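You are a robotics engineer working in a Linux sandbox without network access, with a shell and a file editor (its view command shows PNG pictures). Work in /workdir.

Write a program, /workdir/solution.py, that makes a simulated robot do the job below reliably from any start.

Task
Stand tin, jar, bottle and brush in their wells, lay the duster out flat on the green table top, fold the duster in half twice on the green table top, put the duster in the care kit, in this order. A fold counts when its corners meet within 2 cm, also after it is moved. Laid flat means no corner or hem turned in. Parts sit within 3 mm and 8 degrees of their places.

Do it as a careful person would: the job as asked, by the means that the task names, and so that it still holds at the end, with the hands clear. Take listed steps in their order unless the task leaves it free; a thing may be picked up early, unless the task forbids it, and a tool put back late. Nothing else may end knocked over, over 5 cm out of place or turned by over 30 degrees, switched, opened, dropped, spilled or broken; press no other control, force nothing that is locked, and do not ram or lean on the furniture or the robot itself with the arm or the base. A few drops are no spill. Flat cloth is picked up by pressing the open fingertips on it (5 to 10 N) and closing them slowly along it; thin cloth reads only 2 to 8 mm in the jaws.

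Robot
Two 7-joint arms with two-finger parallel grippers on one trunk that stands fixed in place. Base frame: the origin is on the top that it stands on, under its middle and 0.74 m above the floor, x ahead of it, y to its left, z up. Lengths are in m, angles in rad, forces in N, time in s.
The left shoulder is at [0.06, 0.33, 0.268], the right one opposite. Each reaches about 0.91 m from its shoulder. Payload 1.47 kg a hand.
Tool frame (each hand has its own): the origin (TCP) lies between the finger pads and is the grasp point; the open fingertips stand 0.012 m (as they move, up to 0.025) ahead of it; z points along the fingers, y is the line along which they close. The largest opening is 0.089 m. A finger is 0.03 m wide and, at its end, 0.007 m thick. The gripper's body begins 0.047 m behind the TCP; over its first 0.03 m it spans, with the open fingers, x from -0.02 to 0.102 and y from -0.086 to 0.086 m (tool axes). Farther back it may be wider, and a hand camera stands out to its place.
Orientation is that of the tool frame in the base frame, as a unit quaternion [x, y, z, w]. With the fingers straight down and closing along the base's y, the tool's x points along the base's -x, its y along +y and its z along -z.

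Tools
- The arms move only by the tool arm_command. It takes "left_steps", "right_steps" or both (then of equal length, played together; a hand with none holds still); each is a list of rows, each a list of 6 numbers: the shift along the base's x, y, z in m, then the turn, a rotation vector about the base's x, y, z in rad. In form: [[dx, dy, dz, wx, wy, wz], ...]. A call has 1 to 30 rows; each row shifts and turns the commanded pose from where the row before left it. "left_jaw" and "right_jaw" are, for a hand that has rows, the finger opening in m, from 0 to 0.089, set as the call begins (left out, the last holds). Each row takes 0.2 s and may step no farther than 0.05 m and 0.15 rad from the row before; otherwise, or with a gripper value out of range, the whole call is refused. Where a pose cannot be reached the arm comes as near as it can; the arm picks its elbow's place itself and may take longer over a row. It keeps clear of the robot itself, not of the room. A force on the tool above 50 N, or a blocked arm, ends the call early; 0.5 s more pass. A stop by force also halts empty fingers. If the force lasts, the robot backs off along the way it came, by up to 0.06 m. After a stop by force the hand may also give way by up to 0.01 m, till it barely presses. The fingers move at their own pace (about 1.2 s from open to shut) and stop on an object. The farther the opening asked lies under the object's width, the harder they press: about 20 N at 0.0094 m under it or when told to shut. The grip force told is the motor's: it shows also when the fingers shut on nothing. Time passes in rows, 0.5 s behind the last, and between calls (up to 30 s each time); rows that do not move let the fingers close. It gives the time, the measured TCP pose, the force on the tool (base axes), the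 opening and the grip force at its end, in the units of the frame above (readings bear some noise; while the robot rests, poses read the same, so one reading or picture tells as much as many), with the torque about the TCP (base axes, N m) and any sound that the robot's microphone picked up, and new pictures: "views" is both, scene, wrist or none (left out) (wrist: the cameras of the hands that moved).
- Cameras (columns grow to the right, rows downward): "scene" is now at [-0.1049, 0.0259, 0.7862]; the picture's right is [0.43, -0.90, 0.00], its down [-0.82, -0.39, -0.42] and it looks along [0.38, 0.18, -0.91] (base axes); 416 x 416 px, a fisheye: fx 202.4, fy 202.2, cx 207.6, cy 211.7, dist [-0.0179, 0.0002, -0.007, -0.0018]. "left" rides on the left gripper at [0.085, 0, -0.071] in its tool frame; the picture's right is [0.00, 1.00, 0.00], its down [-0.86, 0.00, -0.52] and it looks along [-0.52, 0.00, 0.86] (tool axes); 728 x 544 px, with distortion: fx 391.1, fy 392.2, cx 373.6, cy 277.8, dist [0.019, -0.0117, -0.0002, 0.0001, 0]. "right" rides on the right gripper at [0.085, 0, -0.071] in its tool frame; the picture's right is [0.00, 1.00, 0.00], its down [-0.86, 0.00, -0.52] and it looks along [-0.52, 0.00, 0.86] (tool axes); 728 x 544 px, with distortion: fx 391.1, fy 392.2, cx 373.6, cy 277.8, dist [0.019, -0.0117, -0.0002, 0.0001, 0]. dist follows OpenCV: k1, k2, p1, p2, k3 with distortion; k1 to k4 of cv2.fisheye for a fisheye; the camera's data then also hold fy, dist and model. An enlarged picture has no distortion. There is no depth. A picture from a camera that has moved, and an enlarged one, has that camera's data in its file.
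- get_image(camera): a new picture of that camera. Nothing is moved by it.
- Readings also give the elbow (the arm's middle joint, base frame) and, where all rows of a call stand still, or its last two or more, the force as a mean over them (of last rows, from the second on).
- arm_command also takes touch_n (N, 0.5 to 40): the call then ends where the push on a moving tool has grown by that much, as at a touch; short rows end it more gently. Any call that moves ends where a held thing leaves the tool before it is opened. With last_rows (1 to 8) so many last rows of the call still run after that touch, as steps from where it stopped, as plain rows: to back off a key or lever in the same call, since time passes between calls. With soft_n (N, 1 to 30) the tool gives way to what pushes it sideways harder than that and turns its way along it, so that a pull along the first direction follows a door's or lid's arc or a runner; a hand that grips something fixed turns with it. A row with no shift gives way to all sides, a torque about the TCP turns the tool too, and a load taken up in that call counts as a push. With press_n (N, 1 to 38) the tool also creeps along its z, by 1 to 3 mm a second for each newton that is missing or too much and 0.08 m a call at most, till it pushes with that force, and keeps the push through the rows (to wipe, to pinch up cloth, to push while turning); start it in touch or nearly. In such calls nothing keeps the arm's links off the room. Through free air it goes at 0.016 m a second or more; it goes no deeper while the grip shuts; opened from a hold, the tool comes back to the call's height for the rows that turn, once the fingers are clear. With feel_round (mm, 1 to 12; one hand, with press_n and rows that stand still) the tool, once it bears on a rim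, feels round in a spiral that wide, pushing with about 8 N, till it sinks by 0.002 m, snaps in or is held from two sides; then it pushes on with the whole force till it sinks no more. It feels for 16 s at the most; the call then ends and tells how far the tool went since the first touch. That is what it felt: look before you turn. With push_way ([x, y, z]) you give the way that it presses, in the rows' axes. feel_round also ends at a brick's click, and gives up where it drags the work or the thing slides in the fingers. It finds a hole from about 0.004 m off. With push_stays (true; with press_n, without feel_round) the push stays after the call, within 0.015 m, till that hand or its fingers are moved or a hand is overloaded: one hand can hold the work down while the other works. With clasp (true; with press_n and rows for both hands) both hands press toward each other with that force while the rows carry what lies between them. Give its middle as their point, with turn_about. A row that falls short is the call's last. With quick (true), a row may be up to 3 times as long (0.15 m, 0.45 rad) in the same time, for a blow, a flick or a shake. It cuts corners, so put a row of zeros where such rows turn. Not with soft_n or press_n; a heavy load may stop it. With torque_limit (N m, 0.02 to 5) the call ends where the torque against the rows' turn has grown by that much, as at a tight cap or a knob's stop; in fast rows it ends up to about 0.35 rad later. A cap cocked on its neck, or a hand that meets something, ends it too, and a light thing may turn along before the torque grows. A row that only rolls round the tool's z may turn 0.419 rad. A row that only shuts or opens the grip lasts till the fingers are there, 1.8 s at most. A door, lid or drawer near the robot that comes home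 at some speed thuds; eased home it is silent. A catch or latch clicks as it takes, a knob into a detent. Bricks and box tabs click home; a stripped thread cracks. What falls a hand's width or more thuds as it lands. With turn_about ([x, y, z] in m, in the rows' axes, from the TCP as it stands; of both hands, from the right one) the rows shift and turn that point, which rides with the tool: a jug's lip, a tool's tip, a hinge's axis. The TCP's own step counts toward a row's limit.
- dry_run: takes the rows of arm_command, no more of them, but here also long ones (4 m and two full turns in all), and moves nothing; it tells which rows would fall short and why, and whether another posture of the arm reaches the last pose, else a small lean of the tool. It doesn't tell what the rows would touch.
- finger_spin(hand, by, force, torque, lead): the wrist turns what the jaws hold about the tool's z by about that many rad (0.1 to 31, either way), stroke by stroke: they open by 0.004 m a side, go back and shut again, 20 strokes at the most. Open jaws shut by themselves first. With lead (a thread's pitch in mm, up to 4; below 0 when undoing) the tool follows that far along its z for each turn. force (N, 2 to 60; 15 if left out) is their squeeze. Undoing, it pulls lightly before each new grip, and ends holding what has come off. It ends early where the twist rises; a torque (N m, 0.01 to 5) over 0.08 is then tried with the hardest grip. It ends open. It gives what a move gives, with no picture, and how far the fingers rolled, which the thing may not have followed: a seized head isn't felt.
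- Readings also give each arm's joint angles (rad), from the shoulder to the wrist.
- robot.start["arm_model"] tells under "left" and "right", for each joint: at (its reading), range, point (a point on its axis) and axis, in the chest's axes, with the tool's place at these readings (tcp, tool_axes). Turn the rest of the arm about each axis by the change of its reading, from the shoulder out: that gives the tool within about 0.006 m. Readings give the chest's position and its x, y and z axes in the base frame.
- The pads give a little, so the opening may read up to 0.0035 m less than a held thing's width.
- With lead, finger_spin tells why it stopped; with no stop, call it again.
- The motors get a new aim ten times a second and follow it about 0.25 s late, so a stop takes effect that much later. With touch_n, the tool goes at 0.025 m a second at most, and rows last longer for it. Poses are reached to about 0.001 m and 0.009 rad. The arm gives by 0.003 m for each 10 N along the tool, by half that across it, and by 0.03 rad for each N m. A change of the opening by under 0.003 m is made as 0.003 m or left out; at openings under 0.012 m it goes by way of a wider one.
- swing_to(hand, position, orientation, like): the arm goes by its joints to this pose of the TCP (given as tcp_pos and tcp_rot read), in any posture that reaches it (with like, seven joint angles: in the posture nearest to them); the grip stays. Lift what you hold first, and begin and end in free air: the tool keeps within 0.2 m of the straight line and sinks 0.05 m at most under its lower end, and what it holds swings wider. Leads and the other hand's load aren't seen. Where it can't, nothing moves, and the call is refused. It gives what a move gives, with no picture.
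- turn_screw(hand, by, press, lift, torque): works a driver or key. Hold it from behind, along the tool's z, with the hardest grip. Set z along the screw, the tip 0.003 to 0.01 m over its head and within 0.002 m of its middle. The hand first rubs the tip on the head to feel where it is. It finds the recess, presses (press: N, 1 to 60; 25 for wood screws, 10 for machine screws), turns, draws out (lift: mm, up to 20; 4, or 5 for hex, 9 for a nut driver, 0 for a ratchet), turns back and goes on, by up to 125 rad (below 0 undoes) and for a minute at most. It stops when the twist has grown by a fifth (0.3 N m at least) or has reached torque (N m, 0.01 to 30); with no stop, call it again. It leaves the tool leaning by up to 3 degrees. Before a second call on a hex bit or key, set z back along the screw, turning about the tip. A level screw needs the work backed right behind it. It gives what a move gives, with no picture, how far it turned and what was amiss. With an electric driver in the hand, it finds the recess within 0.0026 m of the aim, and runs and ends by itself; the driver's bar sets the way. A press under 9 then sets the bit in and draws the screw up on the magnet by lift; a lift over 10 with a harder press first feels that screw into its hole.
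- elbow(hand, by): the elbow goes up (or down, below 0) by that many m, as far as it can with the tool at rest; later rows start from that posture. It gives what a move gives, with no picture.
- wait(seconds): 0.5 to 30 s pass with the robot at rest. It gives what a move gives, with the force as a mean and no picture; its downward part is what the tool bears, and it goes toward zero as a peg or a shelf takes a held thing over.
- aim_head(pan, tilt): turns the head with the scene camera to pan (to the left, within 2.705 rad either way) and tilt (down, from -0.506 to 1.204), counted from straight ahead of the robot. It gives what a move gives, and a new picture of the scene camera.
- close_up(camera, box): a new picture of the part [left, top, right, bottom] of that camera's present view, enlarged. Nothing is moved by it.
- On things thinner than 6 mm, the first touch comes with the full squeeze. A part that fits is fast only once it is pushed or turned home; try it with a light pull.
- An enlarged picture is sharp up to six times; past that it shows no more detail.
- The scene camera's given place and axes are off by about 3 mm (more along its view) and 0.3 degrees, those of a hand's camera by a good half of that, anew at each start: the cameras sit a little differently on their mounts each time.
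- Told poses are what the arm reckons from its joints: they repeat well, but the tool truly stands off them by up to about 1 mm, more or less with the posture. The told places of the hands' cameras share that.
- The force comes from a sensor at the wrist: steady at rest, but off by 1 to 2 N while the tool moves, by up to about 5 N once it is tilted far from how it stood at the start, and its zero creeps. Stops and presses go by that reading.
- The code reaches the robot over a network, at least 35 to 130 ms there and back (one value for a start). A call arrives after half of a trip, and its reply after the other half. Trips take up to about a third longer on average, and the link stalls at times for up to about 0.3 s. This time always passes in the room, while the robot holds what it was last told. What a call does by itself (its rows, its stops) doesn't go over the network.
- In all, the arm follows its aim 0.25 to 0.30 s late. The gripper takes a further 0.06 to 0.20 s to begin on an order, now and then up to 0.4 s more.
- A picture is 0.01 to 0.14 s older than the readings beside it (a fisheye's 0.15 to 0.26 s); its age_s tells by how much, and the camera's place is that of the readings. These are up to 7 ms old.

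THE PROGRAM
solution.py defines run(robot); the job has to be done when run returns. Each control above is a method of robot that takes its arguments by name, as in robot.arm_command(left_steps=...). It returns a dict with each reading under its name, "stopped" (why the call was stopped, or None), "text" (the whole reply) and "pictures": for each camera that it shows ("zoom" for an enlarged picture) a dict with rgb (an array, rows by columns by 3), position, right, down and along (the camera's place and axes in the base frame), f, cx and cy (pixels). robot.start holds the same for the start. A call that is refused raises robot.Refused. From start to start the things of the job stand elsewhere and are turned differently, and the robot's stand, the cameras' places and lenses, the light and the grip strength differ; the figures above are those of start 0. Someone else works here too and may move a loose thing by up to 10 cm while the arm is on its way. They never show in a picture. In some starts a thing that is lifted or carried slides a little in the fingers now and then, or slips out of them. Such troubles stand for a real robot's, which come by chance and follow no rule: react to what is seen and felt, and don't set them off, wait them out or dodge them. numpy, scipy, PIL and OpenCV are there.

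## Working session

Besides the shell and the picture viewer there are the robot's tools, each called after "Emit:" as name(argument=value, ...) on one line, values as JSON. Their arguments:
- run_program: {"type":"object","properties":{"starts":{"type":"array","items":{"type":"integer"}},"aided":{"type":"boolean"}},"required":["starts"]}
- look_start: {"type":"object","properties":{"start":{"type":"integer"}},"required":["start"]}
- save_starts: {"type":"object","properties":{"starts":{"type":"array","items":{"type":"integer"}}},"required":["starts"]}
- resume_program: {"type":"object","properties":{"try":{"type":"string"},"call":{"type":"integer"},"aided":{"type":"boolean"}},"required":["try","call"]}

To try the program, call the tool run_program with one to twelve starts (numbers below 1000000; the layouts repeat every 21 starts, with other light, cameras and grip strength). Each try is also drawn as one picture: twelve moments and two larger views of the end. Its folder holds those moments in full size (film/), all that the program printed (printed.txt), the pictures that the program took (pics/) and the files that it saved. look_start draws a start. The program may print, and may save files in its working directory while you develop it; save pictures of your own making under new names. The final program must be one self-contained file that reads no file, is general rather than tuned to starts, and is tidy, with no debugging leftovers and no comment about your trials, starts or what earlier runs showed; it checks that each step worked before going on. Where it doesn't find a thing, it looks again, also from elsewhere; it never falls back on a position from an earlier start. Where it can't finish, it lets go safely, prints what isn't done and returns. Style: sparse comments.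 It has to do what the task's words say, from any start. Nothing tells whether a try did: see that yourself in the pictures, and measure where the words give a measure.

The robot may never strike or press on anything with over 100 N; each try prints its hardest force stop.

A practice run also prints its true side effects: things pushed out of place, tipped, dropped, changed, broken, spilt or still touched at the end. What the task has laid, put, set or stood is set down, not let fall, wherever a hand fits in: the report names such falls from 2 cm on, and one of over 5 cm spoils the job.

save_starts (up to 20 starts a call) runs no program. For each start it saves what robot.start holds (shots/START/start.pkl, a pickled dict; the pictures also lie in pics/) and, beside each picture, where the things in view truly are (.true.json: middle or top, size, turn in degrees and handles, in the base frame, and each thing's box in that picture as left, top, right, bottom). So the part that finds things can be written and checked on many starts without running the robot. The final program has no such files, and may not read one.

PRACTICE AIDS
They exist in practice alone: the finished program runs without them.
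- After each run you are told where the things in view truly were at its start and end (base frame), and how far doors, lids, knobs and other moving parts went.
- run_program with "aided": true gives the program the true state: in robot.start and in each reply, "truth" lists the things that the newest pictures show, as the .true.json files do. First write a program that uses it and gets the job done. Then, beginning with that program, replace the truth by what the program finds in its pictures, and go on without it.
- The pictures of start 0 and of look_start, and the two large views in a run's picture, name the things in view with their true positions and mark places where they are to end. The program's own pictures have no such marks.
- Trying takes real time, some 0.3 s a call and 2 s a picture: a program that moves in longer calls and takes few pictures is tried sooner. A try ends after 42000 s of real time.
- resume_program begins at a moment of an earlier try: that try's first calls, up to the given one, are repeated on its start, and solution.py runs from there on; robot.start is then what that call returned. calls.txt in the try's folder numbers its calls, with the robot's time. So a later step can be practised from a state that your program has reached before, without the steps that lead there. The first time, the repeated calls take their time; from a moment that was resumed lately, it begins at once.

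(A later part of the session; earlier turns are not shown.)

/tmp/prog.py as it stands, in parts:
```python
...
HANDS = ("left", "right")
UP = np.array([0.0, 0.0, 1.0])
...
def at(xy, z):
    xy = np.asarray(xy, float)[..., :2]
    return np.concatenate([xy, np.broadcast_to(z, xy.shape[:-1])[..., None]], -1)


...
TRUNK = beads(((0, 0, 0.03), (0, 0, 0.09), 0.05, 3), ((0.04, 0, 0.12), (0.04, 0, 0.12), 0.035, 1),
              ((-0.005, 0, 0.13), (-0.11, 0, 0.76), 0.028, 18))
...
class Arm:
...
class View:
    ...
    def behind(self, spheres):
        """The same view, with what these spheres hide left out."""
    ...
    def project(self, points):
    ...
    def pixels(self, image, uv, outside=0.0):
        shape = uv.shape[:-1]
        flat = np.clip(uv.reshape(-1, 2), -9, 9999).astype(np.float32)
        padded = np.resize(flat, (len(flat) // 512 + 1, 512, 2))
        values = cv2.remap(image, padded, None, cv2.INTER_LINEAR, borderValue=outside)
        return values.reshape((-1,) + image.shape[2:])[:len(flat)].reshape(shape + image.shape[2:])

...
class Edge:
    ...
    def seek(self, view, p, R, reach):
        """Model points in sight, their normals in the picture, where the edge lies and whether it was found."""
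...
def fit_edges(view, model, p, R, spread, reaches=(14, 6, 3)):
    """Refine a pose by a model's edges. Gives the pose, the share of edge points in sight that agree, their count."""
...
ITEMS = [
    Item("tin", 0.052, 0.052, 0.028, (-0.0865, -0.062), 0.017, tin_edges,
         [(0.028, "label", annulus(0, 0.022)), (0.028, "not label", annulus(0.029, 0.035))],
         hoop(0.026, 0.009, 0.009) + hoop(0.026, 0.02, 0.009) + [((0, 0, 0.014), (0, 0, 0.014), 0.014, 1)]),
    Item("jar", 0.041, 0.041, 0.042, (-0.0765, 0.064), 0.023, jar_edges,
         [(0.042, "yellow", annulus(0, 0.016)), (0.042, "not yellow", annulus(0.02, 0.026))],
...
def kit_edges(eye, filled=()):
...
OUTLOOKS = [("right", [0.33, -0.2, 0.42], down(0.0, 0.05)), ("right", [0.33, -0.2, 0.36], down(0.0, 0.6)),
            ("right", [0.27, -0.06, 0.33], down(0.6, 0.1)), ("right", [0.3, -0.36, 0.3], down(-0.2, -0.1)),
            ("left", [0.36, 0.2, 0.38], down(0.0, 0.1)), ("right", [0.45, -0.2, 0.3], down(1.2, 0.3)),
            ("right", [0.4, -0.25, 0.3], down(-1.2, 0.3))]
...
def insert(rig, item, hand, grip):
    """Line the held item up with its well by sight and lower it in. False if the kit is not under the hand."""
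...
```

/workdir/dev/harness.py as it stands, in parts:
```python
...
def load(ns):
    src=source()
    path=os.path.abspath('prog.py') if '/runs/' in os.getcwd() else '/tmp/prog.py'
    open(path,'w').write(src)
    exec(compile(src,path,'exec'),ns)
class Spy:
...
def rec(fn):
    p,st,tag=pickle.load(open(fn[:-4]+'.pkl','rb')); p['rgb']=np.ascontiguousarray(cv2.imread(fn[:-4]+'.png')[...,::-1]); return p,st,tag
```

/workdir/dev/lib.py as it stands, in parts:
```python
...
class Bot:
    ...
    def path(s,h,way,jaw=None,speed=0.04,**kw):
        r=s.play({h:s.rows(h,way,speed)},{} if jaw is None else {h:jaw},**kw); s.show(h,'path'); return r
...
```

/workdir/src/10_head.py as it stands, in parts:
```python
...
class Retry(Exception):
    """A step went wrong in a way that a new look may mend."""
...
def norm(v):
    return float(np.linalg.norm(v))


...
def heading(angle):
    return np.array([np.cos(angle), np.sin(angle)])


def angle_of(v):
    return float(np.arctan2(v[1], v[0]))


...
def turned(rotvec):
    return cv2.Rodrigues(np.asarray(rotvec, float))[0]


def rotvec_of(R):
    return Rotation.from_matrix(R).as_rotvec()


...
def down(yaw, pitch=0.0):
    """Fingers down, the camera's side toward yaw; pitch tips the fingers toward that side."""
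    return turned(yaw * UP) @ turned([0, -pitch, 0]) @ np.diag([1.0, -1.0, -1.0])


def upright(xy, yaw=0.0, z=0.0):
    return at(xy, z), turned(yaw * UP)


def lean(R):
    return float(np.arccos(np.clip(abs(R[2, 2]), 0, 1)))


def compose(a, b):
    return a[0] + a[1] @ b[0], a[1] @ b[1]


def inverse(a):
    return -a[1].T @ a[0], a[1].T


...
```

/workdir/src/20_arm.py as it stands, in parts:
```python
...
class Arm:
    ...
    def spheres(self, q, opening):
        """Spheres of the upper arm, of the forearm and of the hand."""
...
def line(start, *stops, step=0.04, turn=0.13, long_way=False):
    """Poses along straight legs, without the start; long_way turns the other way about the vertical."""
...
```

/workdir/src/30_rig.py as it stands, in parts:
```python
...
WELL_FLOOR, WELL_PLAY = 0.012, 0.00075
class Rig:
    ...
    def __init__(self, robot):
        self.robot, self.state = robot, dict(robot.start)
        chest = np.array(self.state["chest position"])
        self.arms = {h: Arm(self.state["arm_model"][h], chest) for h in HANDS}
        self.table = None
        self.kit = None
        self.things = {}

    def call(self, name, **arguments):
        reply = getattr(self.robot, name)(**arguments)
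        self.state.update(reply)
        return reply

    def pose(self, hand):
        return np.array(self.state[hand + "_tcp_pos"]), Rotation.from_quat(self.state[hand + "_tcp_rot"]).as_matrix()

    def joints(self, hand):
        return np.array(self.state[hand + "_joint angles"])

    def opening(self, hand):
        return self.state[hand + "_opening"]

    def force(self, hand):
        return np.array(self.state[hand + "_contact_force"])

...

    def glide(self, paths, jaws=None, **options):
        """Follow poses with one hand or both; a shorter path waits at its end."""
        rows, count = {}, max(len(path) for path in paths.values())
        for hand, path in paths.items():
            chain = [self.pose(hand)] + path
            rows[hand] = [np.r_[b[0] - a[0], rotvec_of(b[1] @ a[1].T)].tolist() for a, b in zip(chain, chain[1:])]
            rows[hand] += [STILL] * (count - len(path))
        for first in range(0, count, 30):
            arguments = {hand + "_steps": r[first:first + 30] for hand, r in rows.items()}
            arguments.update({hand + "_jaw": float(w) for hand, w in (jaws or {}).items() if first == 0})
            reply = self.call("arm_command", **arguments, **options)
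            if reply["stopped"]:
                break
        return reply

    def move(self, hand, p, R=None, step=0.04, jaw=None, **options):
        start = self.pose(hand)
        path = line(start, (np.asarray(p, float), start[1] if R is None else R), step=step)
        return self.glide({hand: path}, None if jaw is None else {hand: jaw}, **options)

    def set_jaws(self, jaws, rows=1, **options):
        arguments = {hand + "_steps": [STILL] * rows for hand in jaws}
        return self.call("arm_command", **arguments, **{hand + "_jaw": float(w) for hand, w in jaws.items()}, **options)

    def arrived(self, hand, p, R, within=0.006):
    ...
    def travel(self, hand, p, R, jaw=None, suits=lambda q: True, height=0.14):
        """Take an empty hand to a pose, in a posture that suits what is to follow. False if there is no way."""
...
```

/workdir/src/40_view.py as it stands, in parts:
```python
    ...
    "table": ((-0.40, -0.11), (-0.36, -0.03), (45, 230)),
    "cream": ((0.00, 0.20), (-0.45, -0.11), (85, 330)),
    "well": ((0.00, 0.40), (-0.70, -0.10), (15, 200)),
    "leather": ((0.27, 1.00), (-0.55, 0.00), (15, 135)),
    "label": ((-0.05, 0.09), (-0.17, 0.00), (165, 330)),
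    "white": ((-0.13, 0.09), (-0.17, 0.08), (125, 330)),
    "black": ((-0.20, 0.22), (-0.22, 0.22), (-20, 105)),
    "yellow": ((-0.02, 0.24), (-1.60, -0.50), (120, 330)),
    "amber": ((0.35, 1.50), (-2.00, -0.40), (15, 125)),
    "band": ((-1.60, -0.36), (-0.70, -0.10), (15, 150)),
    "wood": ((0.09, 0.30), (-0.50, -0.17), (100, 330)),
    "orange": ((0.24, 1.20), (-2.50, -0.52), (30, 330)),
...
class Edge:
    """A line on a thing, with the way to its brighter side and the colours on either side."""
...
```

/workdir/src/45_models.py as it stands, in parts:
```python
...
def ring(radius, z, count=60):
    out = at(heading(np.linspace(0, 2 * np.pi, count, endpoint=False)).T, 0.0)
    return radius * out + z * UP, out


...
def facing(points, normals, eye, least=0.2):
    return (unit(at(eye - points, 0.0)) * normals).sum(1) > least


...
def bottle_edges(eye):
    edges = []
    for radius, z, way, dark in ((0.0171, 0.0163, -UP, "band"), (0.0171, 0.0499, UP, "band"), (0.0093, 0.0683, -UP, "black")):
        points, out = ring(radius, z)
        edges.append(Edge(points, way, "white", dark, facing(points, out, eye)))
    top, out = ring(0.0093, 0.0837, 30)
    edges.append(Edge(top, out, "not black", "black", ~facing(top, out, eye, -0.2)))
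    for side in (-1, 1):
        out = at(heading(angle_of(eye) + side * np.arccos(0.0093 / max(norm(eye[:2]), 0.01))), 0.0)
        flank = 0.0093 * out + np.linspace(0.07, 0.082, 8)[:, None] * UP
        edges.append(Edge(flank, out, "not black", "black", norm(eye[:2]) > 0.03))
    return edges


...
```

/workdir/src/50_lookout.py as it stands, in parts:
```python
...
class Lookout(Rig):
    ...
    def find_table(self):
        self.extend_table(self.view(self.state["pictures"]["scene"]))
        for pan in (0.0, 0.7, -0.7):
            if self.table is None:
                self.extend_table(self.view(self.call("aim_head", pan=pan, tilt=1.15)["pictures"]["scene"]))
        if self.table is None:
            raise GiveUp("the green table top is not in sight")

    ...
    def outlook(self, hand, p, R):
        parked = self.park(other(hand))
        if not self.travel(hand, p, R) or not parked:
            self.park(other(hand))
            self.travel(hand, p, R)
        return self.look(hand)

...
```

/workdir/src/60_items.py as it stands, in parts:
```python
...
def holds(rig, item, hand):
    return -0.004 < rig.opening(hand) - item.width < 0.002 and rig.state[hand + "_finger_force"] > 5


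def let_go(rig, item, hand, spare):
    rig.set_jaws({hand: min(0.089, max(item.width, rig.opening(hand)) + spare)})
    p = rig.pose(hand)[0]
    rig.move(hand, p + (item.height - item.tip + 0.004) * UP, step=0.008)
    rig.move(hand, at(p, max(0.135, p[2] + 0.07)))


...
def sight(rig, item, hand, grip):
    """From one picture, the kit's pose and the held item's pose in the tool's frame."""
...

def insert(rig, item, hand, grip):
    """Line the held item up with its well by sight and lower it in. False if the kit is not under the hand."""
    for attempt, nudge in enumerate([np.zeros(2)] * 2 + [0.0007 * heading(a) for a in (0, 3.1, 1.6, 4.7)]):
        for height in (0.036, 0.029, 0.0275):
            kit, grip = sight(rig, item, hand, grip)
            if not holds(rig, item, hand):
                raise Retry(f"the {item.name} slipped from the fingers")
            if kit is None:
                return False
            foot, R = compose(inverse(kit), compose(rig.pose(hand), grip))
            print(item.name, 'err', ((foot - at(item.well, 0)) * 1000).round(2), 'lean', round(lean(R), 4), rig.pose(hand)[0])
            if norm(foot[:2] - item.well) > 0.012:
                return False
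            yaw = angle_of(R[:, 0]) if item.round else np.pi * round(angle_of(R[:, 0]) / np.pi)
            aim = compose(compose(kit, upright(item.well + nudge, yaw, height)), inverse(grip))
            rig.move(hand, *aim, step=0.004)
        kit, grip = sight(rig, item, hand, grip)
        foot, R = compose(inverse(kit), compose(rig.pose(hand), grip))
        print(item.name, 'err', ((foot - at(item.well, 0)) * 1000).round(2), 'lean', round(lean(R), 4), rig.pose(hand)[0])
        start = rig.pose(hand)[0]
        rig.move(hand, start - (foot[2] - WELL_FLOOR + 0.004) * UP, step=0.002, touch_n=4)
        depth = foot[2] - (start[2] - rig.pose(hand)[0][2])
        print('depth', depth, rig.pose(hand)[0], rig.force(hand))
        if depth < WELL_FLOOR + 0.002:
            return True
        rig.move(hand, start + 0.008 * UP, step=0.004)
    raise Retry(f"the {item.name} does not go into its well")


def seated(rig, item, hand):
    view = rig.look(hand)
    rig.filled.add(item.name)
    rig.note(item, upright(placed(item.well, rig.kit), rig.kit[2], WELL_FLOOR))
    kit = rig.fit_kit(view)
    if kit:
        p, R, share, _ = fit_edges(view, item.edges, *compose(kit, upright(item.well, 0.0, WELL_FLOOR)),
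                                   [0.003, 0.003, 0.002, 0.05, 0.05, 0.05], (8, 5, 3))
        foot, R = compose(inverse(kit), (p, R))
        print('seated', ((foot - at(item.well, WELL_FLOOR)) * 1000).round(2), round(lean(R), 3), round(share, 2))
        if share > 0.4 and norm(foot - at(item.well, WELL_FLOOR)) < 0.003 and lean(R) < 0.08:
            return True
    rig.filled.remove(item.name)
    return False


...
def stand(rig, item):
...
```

View /workdir/viz/m.png

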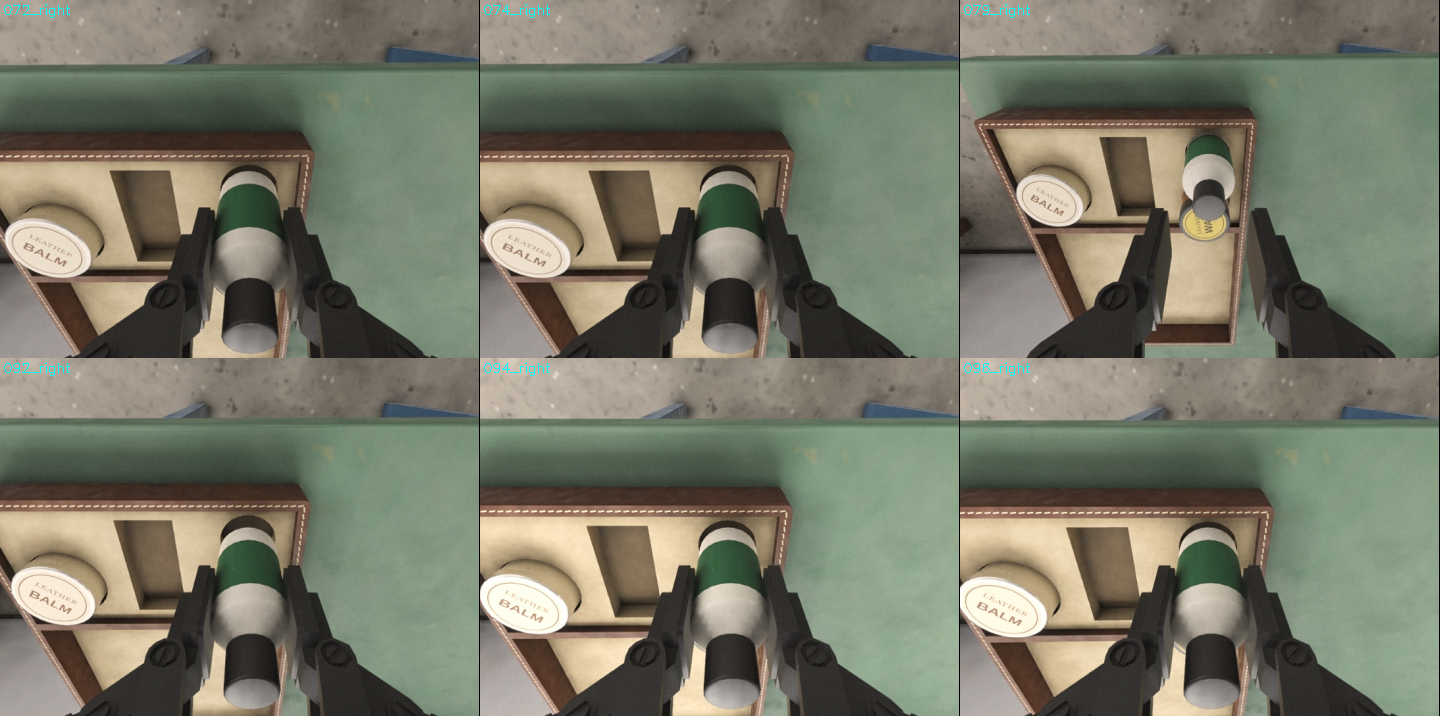

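```bash
cd /workdir; cat > dev/fit1.py <<'E'
import sys,glob,time; sys.path.insert(0,'/workdir/dev')
import harness; harness.load(globals())
import pickle
MODEL=pickle.load(open('/workdir/shots/0/start.pkl','rb'))['arm_model']
def blockers(st):
    return np.vstack([np.vstack(Arm(MODEL[h],np.array(st['chest position'])).spheres(np.array(st[h+'_joint angles']),st[h+'_opening'])) for h in HANDS]+[TRUNK])
def view_of(f):
    p,st,tag=harness.rec(f)
    return View(p).behind(blockers(st)),st,tag
def truepose(t):
    yaw=np.radians(t['yaw'])+(np.pi/2 if 'brush' in t['name'] else 0)
    return at(t['centre'],t['foot_top_z'][0]),turned(yaw*UP)
def draw(im,v,model,p,R):
    for e in model((v.eye-p)@R):
        if not len(e.points): continue
        P,n,tg,ok=e.seek(v,p,R,3)
        for u,o in zip(v.project(P@R.T+p),ok): cv2.circle(im,tuple((u*16).astype(int)),20,(255,0,0) if o else (0,0,255),-1,cv2.LINE_AA,4)
if __name__=='__main__':
    ims=[]
    for f in sys.argv[1:]:
        v,st,tag=view_of(f); im=v.rgb.clip(0,255).astype(np.uint8)[...,::-1].copy(); s=f[-20:]+' '+tag
        tr={t['name'].split()[-1]:t for t in st['truth'] if 'centre' in t}
        sph=[s_ for it in ITEMS if it.name in tr for s_ in it.spheres(*truepose(tr[it.name]))]
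        filled=[it.name for it in ITEMS if it.name in tr and abs(tr[it.name]['foot_top_z'][0]-0.012)<0.002]
        for name,model,vv in [('kit',lambda e:kit_edges(e,filled),v.behind(sph))]+[(it.name,it.edges,v) for it in ITEMS]:
            if name in tr:
                p0,R0=truepose(tr[name])
                p,R,share,n=fit_edges(vv,model,p0,R0,[.01,.01,.004,.004,.004,.1])
                s+=f" | {name} {((p-p0)*1000).round(1)} {share:.2f} {n}"
                draw(im,vv,model,p,R)
        print(s); ims.append(im)
    while len(ims)%2: ims.append(ims[0]*0)
    cv2.imwrite('viz/m.png',np.vstack([np.hstack(ims[i:i+2]) for i in range(0,len(ims),2)]))
E
python dev/fit1.py runs/009_start0/rec/{079,096}_right.png
cat > solution.py <<'E'
import sys; sys.path.insert(0,'/workdir/dev')
import harness; harness.load(globals())
def run(robot):
    robot=harness.Spy(robot); g=Lookout(robot)
    g.find_table(); h='right'
    g.travel(h,[0.45,-0.3,0.16],down(0.1))
    p0=g.pose(h)[0]; tot=np.zeros(3)
    def go(rows,**k):
        nonlocal tot
        a=g.pose(h)[0]; g.call('arm_command',right_steps=[list(np.array(r)/1000)+[0,0,0] for r in rows],**k); b=g.pose(h)[0]; tot+=np.sum(rows,0)
        print(np.sum(rows,0),len(rows),'moved',((b-a)*1000).round(1),'off sum',((b-p0)*1000-tot).round(1))
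    Z=[0,0,0]
    for rows in ([Z],[Z],[[.5,0,0]],[Z],[[.5,0,0]],[[.5,0,0]],[[-.5,0,0]],[[-.5,0,0]],[[0,.5,0]],[[0,.5,0]],[[0,-.5,0]],[[0,-1,0]],[Z,Z,Z],[[0,0,-2]],[[0,0,-2]],[[2,0,-2]],[Z],[[0,0,-2]],[[0,2,0]],[Z],[[0,0,-2]]*4,[Z],[[20,0,0]]*2,[Z],[Z,Z,Z],[[0,0,-2]]*2,[[0,-20,0]]*2+[Z]*3,[Z],[[0,0,-2]]*2): go(rows)
    g.call('wait',seconds=1); print((g.pose(h)[0]-p0)*1000-tot)
E
```

```text
t0/rec/079_right.png bottle | kit [-2.1  2.2 -0.9] 0.53 144 | tin [-0.8  2.3 -1.1] 1.00 60 | jar [0. 0. 0.] 0.00 0 | bottle [-1.4  1.3 -0.7] 0.52 51 | brush [0. 0. 0.] 0.00 0
t0/rec/096_right.png bottle | kit [-1.3  1.8 -1. ] 0.53 90 | tin [-1.   2.1 -1.3] 1.00 60 | jar [0. 0. 0.] 0.00 0 | bottle [-1.   1.5 -1.2] 0.65 55 | brush [0. 0. 0.] 0.00 0
```

View /workdir/viz/m.png

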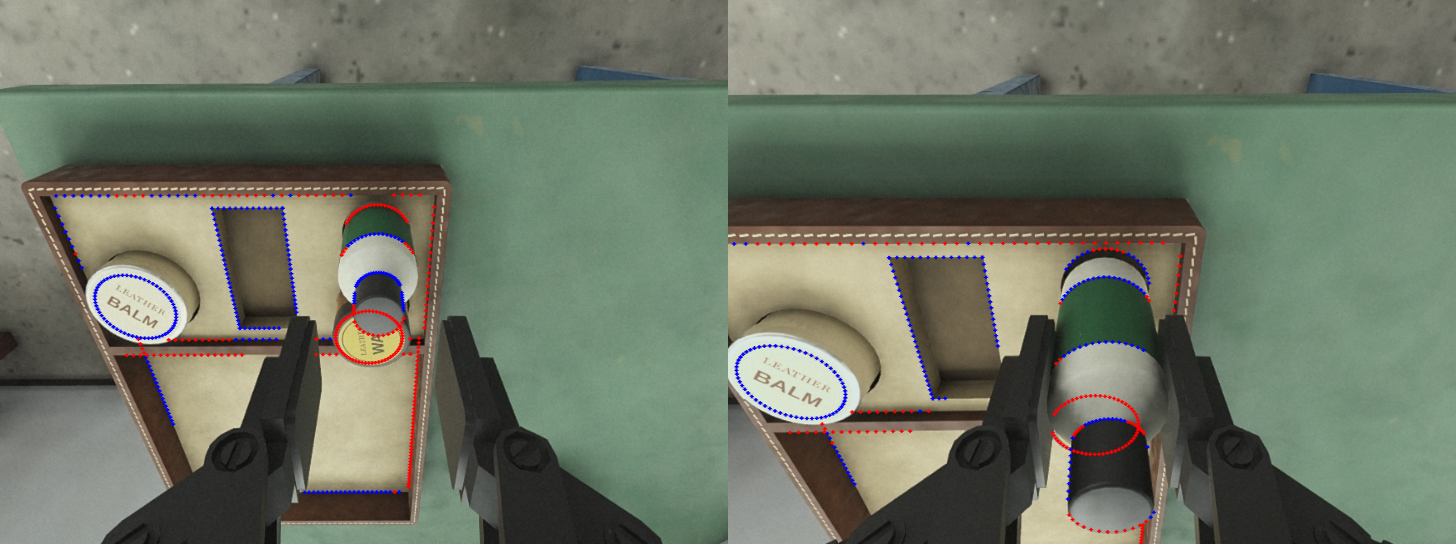

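Emit:
run_program(starts=[0], aided=true)

```text
start 0: the program ran to its end; ended at 32 s after 31 calls; force stops 0; side effects: none; picture: runs/010_start0/film.png
truly, at the start (base frame, m): care kit middle [0.475, -0.272, 0.015], turned 90.0 degrees; horsehair brush middle [0.245, -0.115, 0.018], turned 24.0 degrees; balm tin middle [0.222, 0.001, 0.014], turned -157.0 degrees; wax jar middle [0.261, -0.302, 0.021], turned -78.0 degrees; lotion bottle middle [0.315, -0.152, 0.042], turned -2.0 degrees; duster middle [0.33, 0.166, 0.022], its own corners [[0.363, 0.05, 0.003], [0.333, 0.152, 0.001], [0.224, 0.227, 0.001], [0.368, 0.131, 0.039]], 19% lying open; green table top top [0.25, 0.012, 0.0], turned 0.0 degrees; care kit top [0.475, -0.221, 0.005], turned 90.0 degrees
truly, at the end (base frame, m): care kit middle [0.475, -0.272, 0.015], turned 90.0 degrees; horsehair brush middle [0.245, -0.115, 0.018], turned 24.0 degrees; balm tin middle [0.222, 0.001, 0.014], turned -157.0 degrees; wax jar middle [0.261, -0.302, 0.021], turned -78.0 degrees; lotion bottle middle [0.315, -0.152, 0.042], turned -2.0 degrees; duster middle [0.33, 0.166, 0.022], its own corners [[0.363, 0.05, 0.003], [0.333, 0.152, 0.001], [0.224, 0.227, 0.001], [0.368, 0.131, 0.039]], 19% lying open; green table top top [0.25, 0.012, 0.0], turned 0.0 degrees; care kit top [0.475, -0.221, 0.005], turned 90.0 degrees
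[0 0 0] 1 moved [0.3 0.1 0. ] off sum [0.3 0.1 0. ]
[0 0 0] 1 moved [ 0.  -0.1  0. ] off sum [0.3 0.  0. ]
[0.5 0.  0. ] 1 moved [0.  0.1 0. ] off sum [-0.2  0.1  0. ]
[0 0 0] 1 moved [ 0.  -0.1  0. ] off sum [-0.2  0.   0. ]
[0.5 0.  0. ] 1 moved [ 1.2 -0.5 -0.2] off sum [ 0.5 -0.5 -0.2]
[0.5 0.  0. ] 1 moved [0.  0.  0.1] off sum [ 0.  -0.5 -0.1]
[-0.5  0.   0. ] 1 moved [0. 0. 0.] off sum [ 0.5 -0.5 -0.1]
[-0.5  0.   0. ] 1 moved [-1.5  0.6  0.2] off sum [-0.5  0.1  0.1]
[0.  0.5 0. ] 1 moved [ 0.1  0.  -0.1] off sum [-0.4 -0.4  0. ]
[0.  0.5 0. ] 1 moved [ 0.5  1.5 -0.1] off sum [ 0.1  0.6 -0.1]
[ 0.  -0.5  0. ] 1 moved [-0.5 -1.4  0. ] off sum [-0.4 -0.3 -0.1]
[ 0 -1  0] 1 moved [ 0.4 -1.   0.1] off sum [ 0.  -0.3  0. ]
[0 0 0] 3 moved [0.  0.1 0. ] off sum [ 0.  -0.2  0. ]
[ 0  0 -2] 1 moved [ 0.2 -0.2 -2.2] off sum [ 0.2 -0.4 -0.2]
[ 0  0 -2] 1 moved [-0.2  0.  -1.7] off sum [ 0.  -0.4  0.1]
[ 2  0 -2] 1 moved [ 2.1  0.9 -1.6] off sum [0.1 0.5 0.5]
[0 0 0] 1 moved [ 0.3 -0.7 -0.1] off sum [ 0.4 -0.2  0.4]
[ 0  0 -2] 1 moved [-0.3 -0.1 -2.2] off sum [ 0.1 -0.3  0.2]
[0 2 0] 1 moved [0.1 2.5 0. ] off sum [0.2 0.2 0.2]
[0 0 0] 1 moved [ 0.  -0.1 -0.1] off sum [0.2 0.1 0.1]
[ 0  0 -8] 4 moved [ 0.   0.  -7.9] off sum [0.2 0.1 0.2]
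[0 0 0] 1 moved [-0.1 -0.1 -0.1] off sum [0.1 0.  0.1]
[40  0  0] 2 moved [40.1 -0.3  0.2] off sum [ 0.2 -0.3  0.3]
[0 0 0] 1 moved [-0.1  0.  -0.1] off sum [ 0.1 -0.3  0.2]
[0 0 0] 3 moved [0.  0.  0.1] off sum [ 0.1 -0.3  0.3]
[ 0  0 -4] 2 moved [-0.2 -0.1 -4.8] off sum [-0.1 -0.4 -0.5]
[  0 -40   0] 5 moved [  0.1 -39.6   0.9] off sum [-0.   0.   0.4]
[0 0 0] 1 moved [0.  0.  0.1] off sum [-0.   0.   0.5]
[ 0  0 -4] 2 moved [ 0.3  0.3 -4.9] off sum [ 0.3  0.3 -0.4]
[ 0.3  0.3 -0.2]
```

```bash
cd /workdir; cat > dev/edgecol.py <<'E'
import sys; sys.path.insert(0,'/workdir/dev')
from fit1 import *
S={}
fs=[f for pat in sys.argv[1:] for f in sorted(glob.glob(pat))]
for f in fs:
    v,st,tag=view_of(f)
    if tag=='overview': continue
    tr={t['name'].split()[-1]:t for t in st['truth'] if 'centre' in t}
    filled=[it.name for it in ITEMS if it.name in tr and abs(tr[it.name]['foot_top_z'][0]-0.012)<0.002]
    def sph(skip): return [s_ for it in ITEMS if it.name in tr and it.name!=skip for s_ in it.spheres(*truepose(tr[it.name]))]
    for name,model in [('kit',lambda e:kit_edges(e,filled))]+[(it.name,it.edges) for it in ITEMS]:
        if name not in tr or norm(v.eye-tr[name]['centre'])>(0.33 if name=='kit' else 0.24): continue
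        vv=v.behind(sph(name)); p0,R0=truepose(tr[name])
        p,R,share,n=fit_edges(vv,model,p0,R0,[.01,.01,.004,.004,.004,.1])
        if n<20 or norm(p-p0)>0.008: continue
        S.setdefault((name,'share'),[]).append([[share,n,0]])
        for e in model((v.eye-p)@R):
            if not len(e.points): continue
            P,N,T,ok=e.seek(vv,p,R,3); uv=v.project(P@R.T+p)
            if not len(P): continue
            for side,c in((1,e.bright),(-1,e.dark)):
                if c=='stroke' or c.startswith('not'): continue
                S.setdefault((name,e.bright+'/'+e.dark,c),[]).append(np.stack([v.pixels(t,uv+3*side*N) for t in v.tones],1))
for k,x in S.items():
    x=np.vstack(x); print(k,len(x),*[np.percentile(x[:,i],[2,10,50,90,98]).round(2 if i<2 else 0) for i in range(3)])
E
python dev/edgecol.py 'runs/008*/rec/*right.png' 'runs/009*/rec/*right.png'
```

```text
('kit', 'share') 92 [0.55 0.66 0.91 0.99 1.  ] [ 25.46  44.1  399.   455.8  472.54] [0. 0. 0. 0. 0.]
('kit', 'cream/well', 'cream') 14007 [0.02 0.04 0.06 0.08 0.11] [-0.26 -0.23 -0.19 -0.16 -0.15] [110. 168. 196. 212. 224.]
('kit', 'cream/well', 'well') 14007 [0.07 0.09 0.12 0.15 0.17] [-0.34 -0.3  -0.26 -0.22 -0.2 ] [ 28.  41.  86. 135. 151.]
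('kit', 'cream/leather', 'cream') 15240 [0.05 0.07 0.09 0.12 0.27] [-0.29 -0.27 -0.24 -0.21 -0.19] [ 54.  94. 141. 170. 191.]
('kit', 'cream/leather', 'leather') 15240 [0.17 0.24 0.34 0.39 0.42] [-0.35 -0.32 -0.26 -0.19 -0.15] [ 33.  41.  68. 102. 117.]
('tin', 'share') 30 [0.9 0.9 1.  1.  1. ] [28.32 34.9  60.   60.   60.  ] [0. 0. 0. 0. 0.]
('tin', 'label/stroke', 'label') 1678 [-0.05 -0.01  0.04  0.06  0.06] [-0.16 -0.13 -0.1  -0.08 -0.07] [170. 205. 230. 251. 259.]
('bottle', 'share') 33 [0.55 0.6  0.9  0.95 0.96] [29.64 34.2  66.   95.   96.  ] [0. 0. 0. 0. 0.]
('bottle', 'white/band', 'white') 1272 [-0.2  -0.03  0.01  0.03  0.06] [-0.24 -0.15 -0.08 -0.04 -0.02] [ 70. 119. 199. 239. 251.]
('bottle', 'white/band', 'band') 1272 [-0.62 -0.59 -0.53 -0.34 -0.23] [-0.42 -0.41 -0.37 -0.3  -0.2 ] [ 45.  51.  73.  89. 108.]
('jar', 'share') 26 [0.47 0.75 1.   1.   1.  ] [23.  30.5 60.  60.  60. ] [0. 0. 0. 0. 0.]
('jar', 'yellow/black', 'yellow') 1427 [0.06 0.07 0.11 0.14 0.15] [-0.9  -0.85 -0.75 -0.68 -0.51] [117. 132. 165. 189. 197.]
('jar', 'yellow/black', 'black') 1427 [-0.16 -0.12  0.    0.04  0.06] [-0.17 -0.15 -0.06 -0.02 -0.01] [ 34.  55.  73. 109. 135.]
('bottle', 'white/black', 'white') 539 [-0.01 -0.01  0.02  0.03  0.04] [-0.11 -0.09 -0.05 -0.02 -0.  ] [ 71. 112. 240. 261. 267.]
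('bottle', 'white/black', 'black') 539 [-0.05 -0.02  0.01  0.04  0.06] [-0.11 -0.08 -0.05 -0.03 -0.01] [24. 33. 58. 71. 79.]
('bottle', 'not black/black', 'black') 766 [-0.05 -0.04 -0.    0.03  0.06] [-0.15 -0.11 -0.04  0.01  0.02] [ 23.  27.  69. 132. 164.]
('brush', 'share') 17 [0.84 0.96 1.   1.   1.  ] [ 30.76  47.2  100.   102.   102.  ] [0. 0. 0. 0. 0.]
('brush', 'wood/not wood', 'wood') 1423 [0.08 0.11 0.15 0.18 0.19] [-0.34 -0.32 -0.26 -0.23 -0.22] [117. 144. 181. 202. 207.]
```

```bash
cd /workdir; python - <<'E'
s=open('src/40_view.py').read()
s=s.replace('"cream": ((0.00, 0.20), (-0.45, -0.11), (85, 330))','"cream": ((0.00, 0.18), (-0.42, -0.11), (50, 330))')
s=s.replace('"leather": ((0.27, 1.00), (-0.55, 0.00), (15, 135))','"leather": ((0.18, 1.00), (-0.50, 0.00), (10, 150))')
s=s.replace('"white": ((-0.13, 0.09), (-0.17, 0.08), (125, 330))','"white": ((-0.11, 0.09), (-0.20, 0.08), (90, 330))')
s=s.replace('"black": ((-0.20, 0.22), (-0.22, 0.22), (-20, 105))','"black": ((-0.15, 0.15), (-0.20, 0.20), (-20, 130))')
s=s.replace('"band": ((-1.60, -0.36)','"band": ((-1.60, -0.30)')
s=s.replace('"wood": ((0.09, 0.30)','"wood": ((0.08, 0.30)')
open('src/40_view.py','w').write(s)
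s=open('src/45_models.py').read()
s=s.replace('''    top, out = ring(0.0093, 0.0837, 30)
    edges.append(Edge(top, out, "not black", "black", ~facing(top, out, eye, -0.2)))
''','')
open('src/45_models.py','w').write(s)
s=open('src/30_rig.py').read()
s=s.replace('''        self.table = None
''','''        self.aims = {hand: self.pose(hand) for hand in HANDS}
        self.table = None
''')
s=s.replace('''        self.state.update(reply)
        return reply
''','''        self.state.update(reply)
        if "clock" in reply:
            for hand in HANDS:
                self.follow(hand, reply.get("stopped") or "press_n" in arguments)
        return reply

    def follow(self, hand, lost):
        """Rows add to the commanded pose, and the readings scatter round it: keep a mean."""
        (p, R), (now, S) = self.aims[hand], self.pose(hand)
        turn = rotvec_of(S @ R.T)
        share = 1.0 if lost or norm(now - p) > 0.0025 or norm(turn) > 0.02 else 0.25
        self.aims[hand] = p + share * (now - p), turned(share * turn) @ R
''')
a=s.index('    def glide('); b=s.index('    def set_jaws(')
s=s[:a]+'''    def glide(self, paths, jaws=None, **options):
        """Follow poses with one hand or both; a shorter path waits at its end."""
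        count = max(len(path) for path in paths.values())
        for first in range(0, count, 30):
            arguments = {hand + "_jaw": float(w) for hand, w in (jaws or {}).items() if first == 0}
            for hand, path in paths.items():
                chain = [self.aims[hand]] + (path + path[-1:] * count)[first:min(first + 30, count)]
                rows = np.array([np.r_[b[0] - a[0], rotvec_of(b[1] @ a[1].T)] for a, b in zip(chain, chain[1:])])
                rows[0] /= max(1.0, norm(rows[0, :3]) / 0.0495, norm(rows[0, 3:]) / 0.149)
                arguments[hand + "_steps"], self.aims[hand] = rows.tolist(), chain[-1]
            reply = self.call("arm_command", **arguments, **options)
            if reply["stopped"]:
                break
        return reply

    def move(self, hand, p, R=None, step=0.04, jaw=None, **options):
        start = self.aims[hand]
        path = line(start, (np.asarray(p, float), start[1] if R is None else R), step=step)
        return self.glide({hand: path}, None if jaw is None else {hand: jaw}, **options)

    def shift(self, hand, by, **options):
        return self.move(hand, self.aims[hand][0] + by, **options)

'''+s[b:]
open('src/30_rig.py','w').write(s)
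s=open('src/60_items.py').read()
a=s.index('def insert('); b=s.index('def seated(')
s=s[:a]+'''def insert(rig, item, hand, grip):
    """Line the held item up with its well by sight and lower it in. False if the kit is not under the hand."""
    for nudge in [np.zeros(2)] * 2 + [0.0006 * heading(a) for a in (0, 3.1, 1.6, 4.7)]:
        for height in (0.033, 0.029, 0.027, 0.027, 0.027):
            kit, grip = sight(rig, item, hand, grip)
            if not holds(rig, item, hand):
                raise Retry(f"the {item.name} slipped from the fingers")
            if kit is None:
                return False
            foot, R = compose(inverse(kit), compose(rig.pose(hand), grip))
            print(item.name, 'err', ((foot - at(item.well, 0)) * 1000).round(2), 'lean', round(lean(R), 4), round(angle_of(R[:, 0]), 3))
            if norm(foot[:2] - item.well) > 0.012:
                return False
            yaw = angle_of(R[:, 0]) if item.round else np.pi * round(angle_of(R[:, 0]) / np.pi)
            aim = compose(compose(kit, upright(item.well + nudge, yaw, height)), inverse(grip))
            if height < 0.028 and foot[2] < 0.03 and norm(foot[:2] - item.well - nudge) < 0.0005 and lean(R) < 0.015:
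                break
            rig.move(hand, *aim, step=0.004)
        top = rig.pose(hand)[0][2]
        rig.move(hand, aim[0] - (height - WELL_FLOOR + 0.004) * UP, aim[1], step=0.002, touch_n=4)
        depth = compose(inverse(kit), compose(rig.pose(hand), grip))[0][2]
        print('depth', round(depth, 4), rig.force(hand))
        if depth < WELL_FLOOR + 0.0025:
            return True
        rig.move(hand, at(rig.pose(hand)[0], top + 0.007), step=0.004)
    raise Retry(f"the {item.name} does not go into its well")


'''+s[b:]
s=s.replace('''    p = rig.pose(hand)[0]
    rig.move(hand, p + (item.height - item.tip + 0.004) * UP, step=0.008)
    rig.move(hand, at(p, max(0.135, p[2] + 0.07)))''','''    rig.shift(hand, (item.height - item.tip + 0.004) * UP, step=0.008)
    rig.shift(hand, max(0.135 - rig.pose(hand)[0][2], 0.03) * UP)''')
open('src/60_items.py','w').write(s)
E
python dev/edgecol.py 'runs/008*/rec/*right.png' 'runs/009*/rec/*right.png' | grep share; python dev/find1.py overview 2>&1 | tail -3
cat > solution.py <<'E'
import sys; sys.path.insert(0,'/workdir/dev')
import harness; harness.load(globals())
def run(robot):
    robot=harness.Spy(robot); g=Lookout(robot)
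    g.find_table()
    harness.quiet(globals())
    for item in ITEMS:
        robot.tag=item.name; stand(g,item)
    g.outlook(*OUTLOOKS[0])
E
cat >> dev/harness.py <<'E'
def quiet(ns):
    def p(*a): open('trace.txt','a').write('## '+' '.join(str(x) for x in a)+'\n')
    ns['print']=p
E
```

```text
('kit', 'share') 92 [0.85 0.88 0.97 1.   1.  ] [ 27.1   44.8  405.   487.9  507.18] [0. 0. 0. 0. 0.]
('tin', 'share') 30 [0.9 0.9 1.  1.  1. ] [28.32 34.9  60.   60.   60.  ] [0. 0. 0. 0. 0.]
('bottle', 'share') 33 [0.74 0.86 0.94 0.97 0.98] [30.   35.6  68.   82.8  83.36] [0. 0. 0. 0. 0.]
('jar', 'share') 26 [0.64 0.82 1.   1.   1.  ] [28.5 33.5 60.  60.  60. ] [0. 0. 0. 0. 0.]
('brush', 'share') 17 [0.88 1.   1.   1.   1.  ] [ 31.08  47.6  100.   102.   102.  ] [0. 0. 0. 0. 0.]
  File "/workdir/dev/find1.py", line 12, in <module>
    v=View(p,blockers(st,model)); tr={t['name'].split()[-1]:t for t in st['truth'] if 'centre' in t}
TypeError: View.__init__() takes 2 positional arguments but 3 were given
```

Emit:
run_program(starts=[0,1,17], aided=true)

```text
start 0: the program ran to its end; ended at 149 s after 112 calls; force stops 0; side effects: none; picture: runs/011_start0/film.png
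truly, at the start (base frame, m): care kit middle [0.475, -0.272, 0.015], turned 90.0 degrees; horsehair brush middle [0.245, -0.115, 0.018], turned 24.0 degrees; balm tin middle [0.222, 0.001, 0.014], turned -157.0 degrees; wax jar middle [0.261, -0.302, 0.021], turned -78.0 degrees; lotion bottle middle [0.315, -0.152, 0.042], turned -2.0 degrees; duster middle [0.33, 0.166, 0.022], its own corners [[0.363, 0.05, 0.003], [0.333, 0.152, 0.001], [0.224, 0.227, 0.001], [0.368, 0.131, 0.039]], 19% lying open; green table top top [0.25, 0.012, 0.0], turned 0.0 degrees; care kit top [0.475, -0.221, 0.005], turned 90.0 degrees
truly, at the end (base frame, m): care kit middle [0.475, -0.271, 0.015], turned 90.0 degrees; horsehair brush middle [0.473, -0.37, 0.03], turned -180.0 degrees; balm tin middle [0.537, -0.358, 0.026], turned 139.0 degrees; wax jar middle [0.411, -0.348, 0.033], turned -84.0 degrees; lotion bottle middle [0.408, -0.395, 0.054], turned -126.0 degrees; duster middle [0.33, 0.166, 0.022], its own corners [[0.363, 0.05, 0.003], [0.333, 0.152, 0.001], [0.224, 0.227, 0.001], [0.368, 0.131, 0.039]], 19% lying open; green table top top [0.25, 0.012, 0.0], turned 0.0 degrees; care kit top [0.475, -0.221, 0.005], turned 90.0 degrees

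start 1: the program crashed; ended at 192 s after 129 calls; force stops 0; side effects: none; picture: runs/011_start1/film.png
truly, at the start (base frame, m): care kit middle [0.402, -0.195, 0.015], turned 93.0 degrees; horsehair brush middle [0.241, -0.336, 0.018], turned 10.0 degrees; balm tin middle [0.185, -0.089, 0.014], turned 56.0 degrees; wax jar middle [0.176, -0.27, 0.021], turned 160.0 degrees; lotion bottle middle [0.192, -0.184, 0.042], turned -40.0 degrees; duster middle [0.291, 0.143, 0.018], its own corners [[0.34, 0.034, 0.001], [0.328, 0.132, 0.005], [0.19, 0.223, 0.001], [0.312, 0.133, 0.045]], 19% lying open; green table top top [0.2, 0.062, 0.0], turned 0.0 degrees; care kit top [0.399, -0.145, 0.005], turned 93.0 degrees
truly, at the end (base frame, m): care kit middle [0.402, -0.196, 0.015], turned 93.0 degrees; horsehair brush middle [0.241, -0.336, 0.018], turned 10.0 degrees; balm tin middle [0.469, -0.278, 0.026], turned -4.0 degrees; wax jar middle [0.343, -0.275, 0.033], turned 135.0 degrees; lotion bottle middle [0.343, -0.322, 0.054], turned -172.0 degrees; duster middle [0.291, 0.143, 0.018], its own corners [[0.34, 0.034, 0.001], [0.328, 0.132, 0.005], [0.19, 0.223, 0.001], [0.312, 0.133, 0.045]], 19% lying open; green table top top [0.2, 0.062, 0.0], turned 0.0 degrees; care kit top [0.399, -0.145, 0.005], turned 93.0 degrees
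Traceback (most recent call last):
  File "solution.py", line 8, in run
    robot.tag=item.name; stand(g,item)
                         ~~~~~^^^^^^^^
  File "/workdir/runs/011_start1/prog.py", line 1066, in stand
    raise GiveUp(f"the {item.name} is not in its well")
<run_path>.GiveUp: the brush is not in its well

start 17: the program crashed; ended at 268 s after 208 calls; force stops 19, the hardest at 107 N; side effects: none; picture: runs/011_start17/film.png
truly, at the start (base frame, m): care kit middle [0.416, -0.205, 0.015], turned 92.0 degrees; horsehair brush middle [0.056, -0.107, 0.018], turned 77.0 degrees; balm tin middle [0.203, -0.079, 0.014], turned 105.0 degrees; wax jar middle [0.242, -0.354, 0.021], turned -44.0 degrees; lotion bottle middle [0.248, -0.211, 0.042], turned -70.0 degrees; duster middle [0.313, 0.234, 0.021], its own corners [[0.342, 0.13, 0.001], [0.343, 0.225, 0.001], [0.241, 0.312, 0.001], [0.347, 0.207, 0.04]], 18% lying open; green table top top [0.2, 0.062, 0.0], turned 0.0 degrees; care kit top [0.415, -0.155, 0.005], turned 92.0 degrees
truly, at the end (base frame, m): care kit middle [0.416, -0.205, 0.015], turned 92.0 degrees; horsehair brush middle [0.056, -0.107, 0.018], turned 77.0 degrees; balm tin middle [0.386, -0.143, 0.019], turned -58.0 degrees; wax jar middle [0.242, -0.354, 0.021], turned -44.0 degrees; lotion bottle middle [0.248, -0.211, 0.042], turned -70.0 degrees; duster middle [0.313, 0.234, 0.021], its own corners [[0.342, 0.13, 0.001], [0.343, 0.225, 0.001], [0.241, 0.312, 0.001], [0.347, 0.207, 0.04]], 18% lying open; green table top top [0.2, 0.062, 0.0], turned 0.0 degrees; care kit top [0.415, -0.155, 0.005], turned 92.0 degrees
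truly, parts that move: milling drum door turns from 0 (shut) to 105 (open) degrees: 0 at the start, 0 to 0 on the way, 0 at the end
Traceback (most recent call last):
  File "solution.py", line 8, in run
    robot.tag=item.name; stand(g,item)
                         ~~~~~^^^^^^^^
  File "/workdir/runs/011_start17/prog.py", line 1066, in stand
    raise GiveUp(f"the {item.name} is not in its well")
<run_path>.GiveUp: the tin is not in its well
```

```bash
cd /workdir; grep -v '^      q' runs/011_start17/trace.txt | grep -v get_image | cut -c1-260 | head -50; echo; grep '##' runs/011_start1/trace.txt | cut -c1-100 | tr '\n' ';' | cut -c1-2500
```

```text
[1 t=5.7 3s] arm_command {} L n=25 p=[0.3608, 0.2391, 0.3312] F=[0.1, -0.4, -0.2] o=0.0888/0.0
[2 t=11.3 6s] arm_command {} R n=25 p=[0.3311, -0.1992, 0.4196] F=[-0.3, 0.0, 0.0] o=0.0888/0.0
[4 t=16.8 14s] arm_command {'right_jaw': 0.074} R n=10 p=[0.2029, -0.0741, 0.1125] F=[0.1, -0.3, -0.1] o=0.074/0.0
[6 t=18.0 16s] arm_command {} R n=2 p=[0.2027, -0.076, 0.0697] F=[0.0, -0.2, -0.1] o=0.074/0.0
[7 t=20.0 17s] arm_command {'touch_n': 5} R n=7 p=[0.2027, -0.0763, 0.0383] F=[0.0, -0.1, -0.2] o=0.074/0.1
[9 t=21.5 18s] arm_command {'right_jaw': 0.042} R n=1 p=[0.2027, -0.0763, 0.0387] F=[-0.1, -0.3, 0.3] o=0.0513/23.3
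## took tin right 1.06 0.0 0.074
[11 t=26.8 23s] arm_command {} R n=22 p=[0.4838, -0.2892, 0.0758] F=[-0.2, -0.1, -0.8] o=0.0513/23.7
## tin err [ 0.48 -0.27 36.99] lean 0.0015 -2.628
[13 t=28.0 25s] arm_command {} R n=2 p=[0.4836, -0.2899, 0.0721] F=[-0.1, 0.0, -0.5] o=0.0513/23.5
## tin err [-0.16  3.48 33.07] lean 0.0106 -2.626
[15 t=29.2 27s] arm_command {} R n=2 p=[0.4879, -0.2886, 0.0676] F=[0.0, -0.2, -0.4] o=0.0513/23.5
## tin err [ 0.62 -0.56 28.66] lean 0.0031 -2.624
[17 t=30.1 28s] arm_command {} R n=1 p=[0.4876, -0.2887, 0.0664] F=[0.1, -0.1, -0.4] o=0.0513/23.4
[19 t=33.1 32s] arm_command {} R n=2 p=[0.4878, -0.2889, 0.0767] F=[0.0, -0.1, -0.6] o=0.0513/23.2
## tin err [ 0.48 -0.54 37.59] lean 0.0096 -2.624
[21 t=34.3 34s] arm_command {} R n=2 p=[0.4879, -0.2889, 0.072] F=[0.0, -0.1, -0.5] o=0.0513/23.2
## tin err [ 0.46 -0.49 33.05] lean 0.0018 -2.626
[23 t=35.5 35s] arm_command {} R n=2 p=[0.4873, -0.2892, 0.0676] F=[-0.3, -0.3, -0.5] o=0.0513/23.4
## tin err [ 0.27  0.06 28.56] lean 0.0019 -2.626
[25 t=37.2 37s] arm_command {'touch_n': 4} R n=11 p=[0.4878, -0.2889, 0.0626] F=[-0.2, -0.1, -0.4] o=0.0513/23.3
      > stopped in row 5 (right hand): touch
## depth 0.0236 [-0.2 -0.1 -0.4]
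[26 t=38.5 38s] arm_command {} R n=3 p=[0.4871, -0.2892, 0.0746] F=[-0.2, -0.2, -0.8] o=0.0513/23.3
## tin err [ 0.11  1.4  34.95] lean 0.0075 -2.626
[28 t=39.4 40s] arm_command {} R n=1 p=[0.4886, -0.2899, 0.0725] F=[0.0, -0.1, -0.5] o=0.0513/23.0
## tin err [-0.4   0.2  32.67] lean 0.0062 -2.626
[30 t=40.4 41s] arm_command {} R n=1 p=[0.4885, -0.2897, 0.0691] F=[-0.1, -0.2, -0.3] o=0.0513/23.4
## tin err [-0.41  0.36 29.33] lean 0.0074 -2.626
[32 t=41.4 42s] arm_command {} R n=1 p=[0.4887, -0.2887, 0.0672] F=[-0.2, -0.2, -0.3] o=0.0513/23.3
## tin err [ 0.73 -0.03 27.51] lean 0.0048 -2.626
[34 t=42.3 43s] arm_command {} R n=1 p=[0.4889, -0.2898, 0.0668] F=[-0.2, -0.1, -0.4] o=0.0513/23.5
## tin err [-0.41 -0.28 27.29] lean 0.0063 -2.626
[36 t=44.0 45s] arm_command {'touch_n': 4} R n=10 p=[0.4893, -0.2895, 0.0624] F=[-0.1, -0.2, -0.2] o=0.0513/23.3
      > stopped in row 5 (right hand): touch
## depth 0.0229 [-0.1 -0.2 -0.2]
[37 t=45.3 46s] arm_command {} R n=3 p=[0.4886, -0.2894, 0.0733] F=[-0.1, -0.2, -0.5] o=0.0513/22.6
## tin err [-0.36  0.68 33.76] lean 0.0111 -2.626
[39 t=46.2 48s] arm_command {} R n=1 p=[0.4894, -0.2881, 0.0725] F=[-0.2, -0.2, -0.4] o=0.0513/23.0
## tin err [ 0.84  0.37 32.9 ] lean 0.0077 -2.624
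[41 t=47.2 49s] arm_command {} R n=1 p=[0.4895, -0.2885, 0.069] F=[-0.3, -0.1, -0.5] o=0.0513/23.1
## tin err [ 1.    0.14 29.42] lean 0.0028 -2.626
[43 t=49.3 51s] arm_command {'touch_n': 4} R n=11 p=[0.49, -0.2884, 0.0611] F=[-0.8, -0.1, 0.9] o=0.0513/23.3
      > stopped in row 7 (right hand): touch
## depth 0.0215 [-0.8 -0.1  0.9]
[44 t=50.7 52s] arm_command {} R n=4 p=[0.4895, -0.2884, 0.076] F=[-0.1, -0.3, -0.7] o=0.0513/23.1
## tin err [ 0.83 -2.28 38.06] lean 0.0728 -2.626
[46 t=52.0 54s] arm_command {} R n=2 p=[0.4894, -0.2895, 0.0708] F=[-0.1, -0.4, -0.5] o=0.0513/22.6
## tin err [-0.39  0.28 33.2 ] lean 0.0054 -2.624
[48 t=53.1 56s] arm_command {} R n=2 p=[0.4892, -0.2897, 0.067] F=[0.0, -0.3, -0.4] o=0.0513/23.1

## took tin right 1.1 0.0 0.074;## the tin slipped from the fingers;## took tin right 1.07 0.0 0.074;## tin err [ 0.83 -1.2  38.04] lean 0.004 -2.636;## tin err [ 0.04 -0.17 33.86] lean 0.0042 -2.636;## tin err [ 1.28  0.61 29.49] lean 0.0042 -2.636;## tin err [ 0.85 -0.45 27.24] lean 0.0037 -2.636;## tin err [-0.24  0.11 26.96] lean 0.0036 -2.636;## depth 0.0122 [ 0.2  0.1 -0.3];## seated [0.05 0.   0.14] 0.001 1.0;## took jar right 0.49 -0.3 0.063;## took jar right 1.11 0.0 0.063;## jar err [ 0.61 -0.02 37.49] lean 0.0025 -2.679;## jar err [-0.07  0.05 32.83] lean 0.0015 -2.679;## jar err [ 0.12 -0.22 29.26] lean 0.0008 -2.679;## depth 0.0118 [-0.2 -0.2  0.7];## seated [ 0.17 -0.61  0.15] 0.005 1.0;## took bottle right 0.85 -0.15 0.056;## bottle err [-0.53  2.2  37.04] lean 0.0041 2.291;## bottle err [ 0.09 -0.01 33.07] lean 0.0056 2.294;## bottle err [ 0.31 -0.38 29.15] lean 0.0056 2.295;## depth 0.0111 [-0.3 -0.1  0. ];## seated [-0.69  0.48 -0.18] 0.002 0.66;## the brush is not where it was;## the brush is not where it was;## the brush is not where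 it was;## the brush is not where it was;## the brush is not where it was;## the brush is not where it was;## the brush is not where it was;## the brush is not where it was;
```

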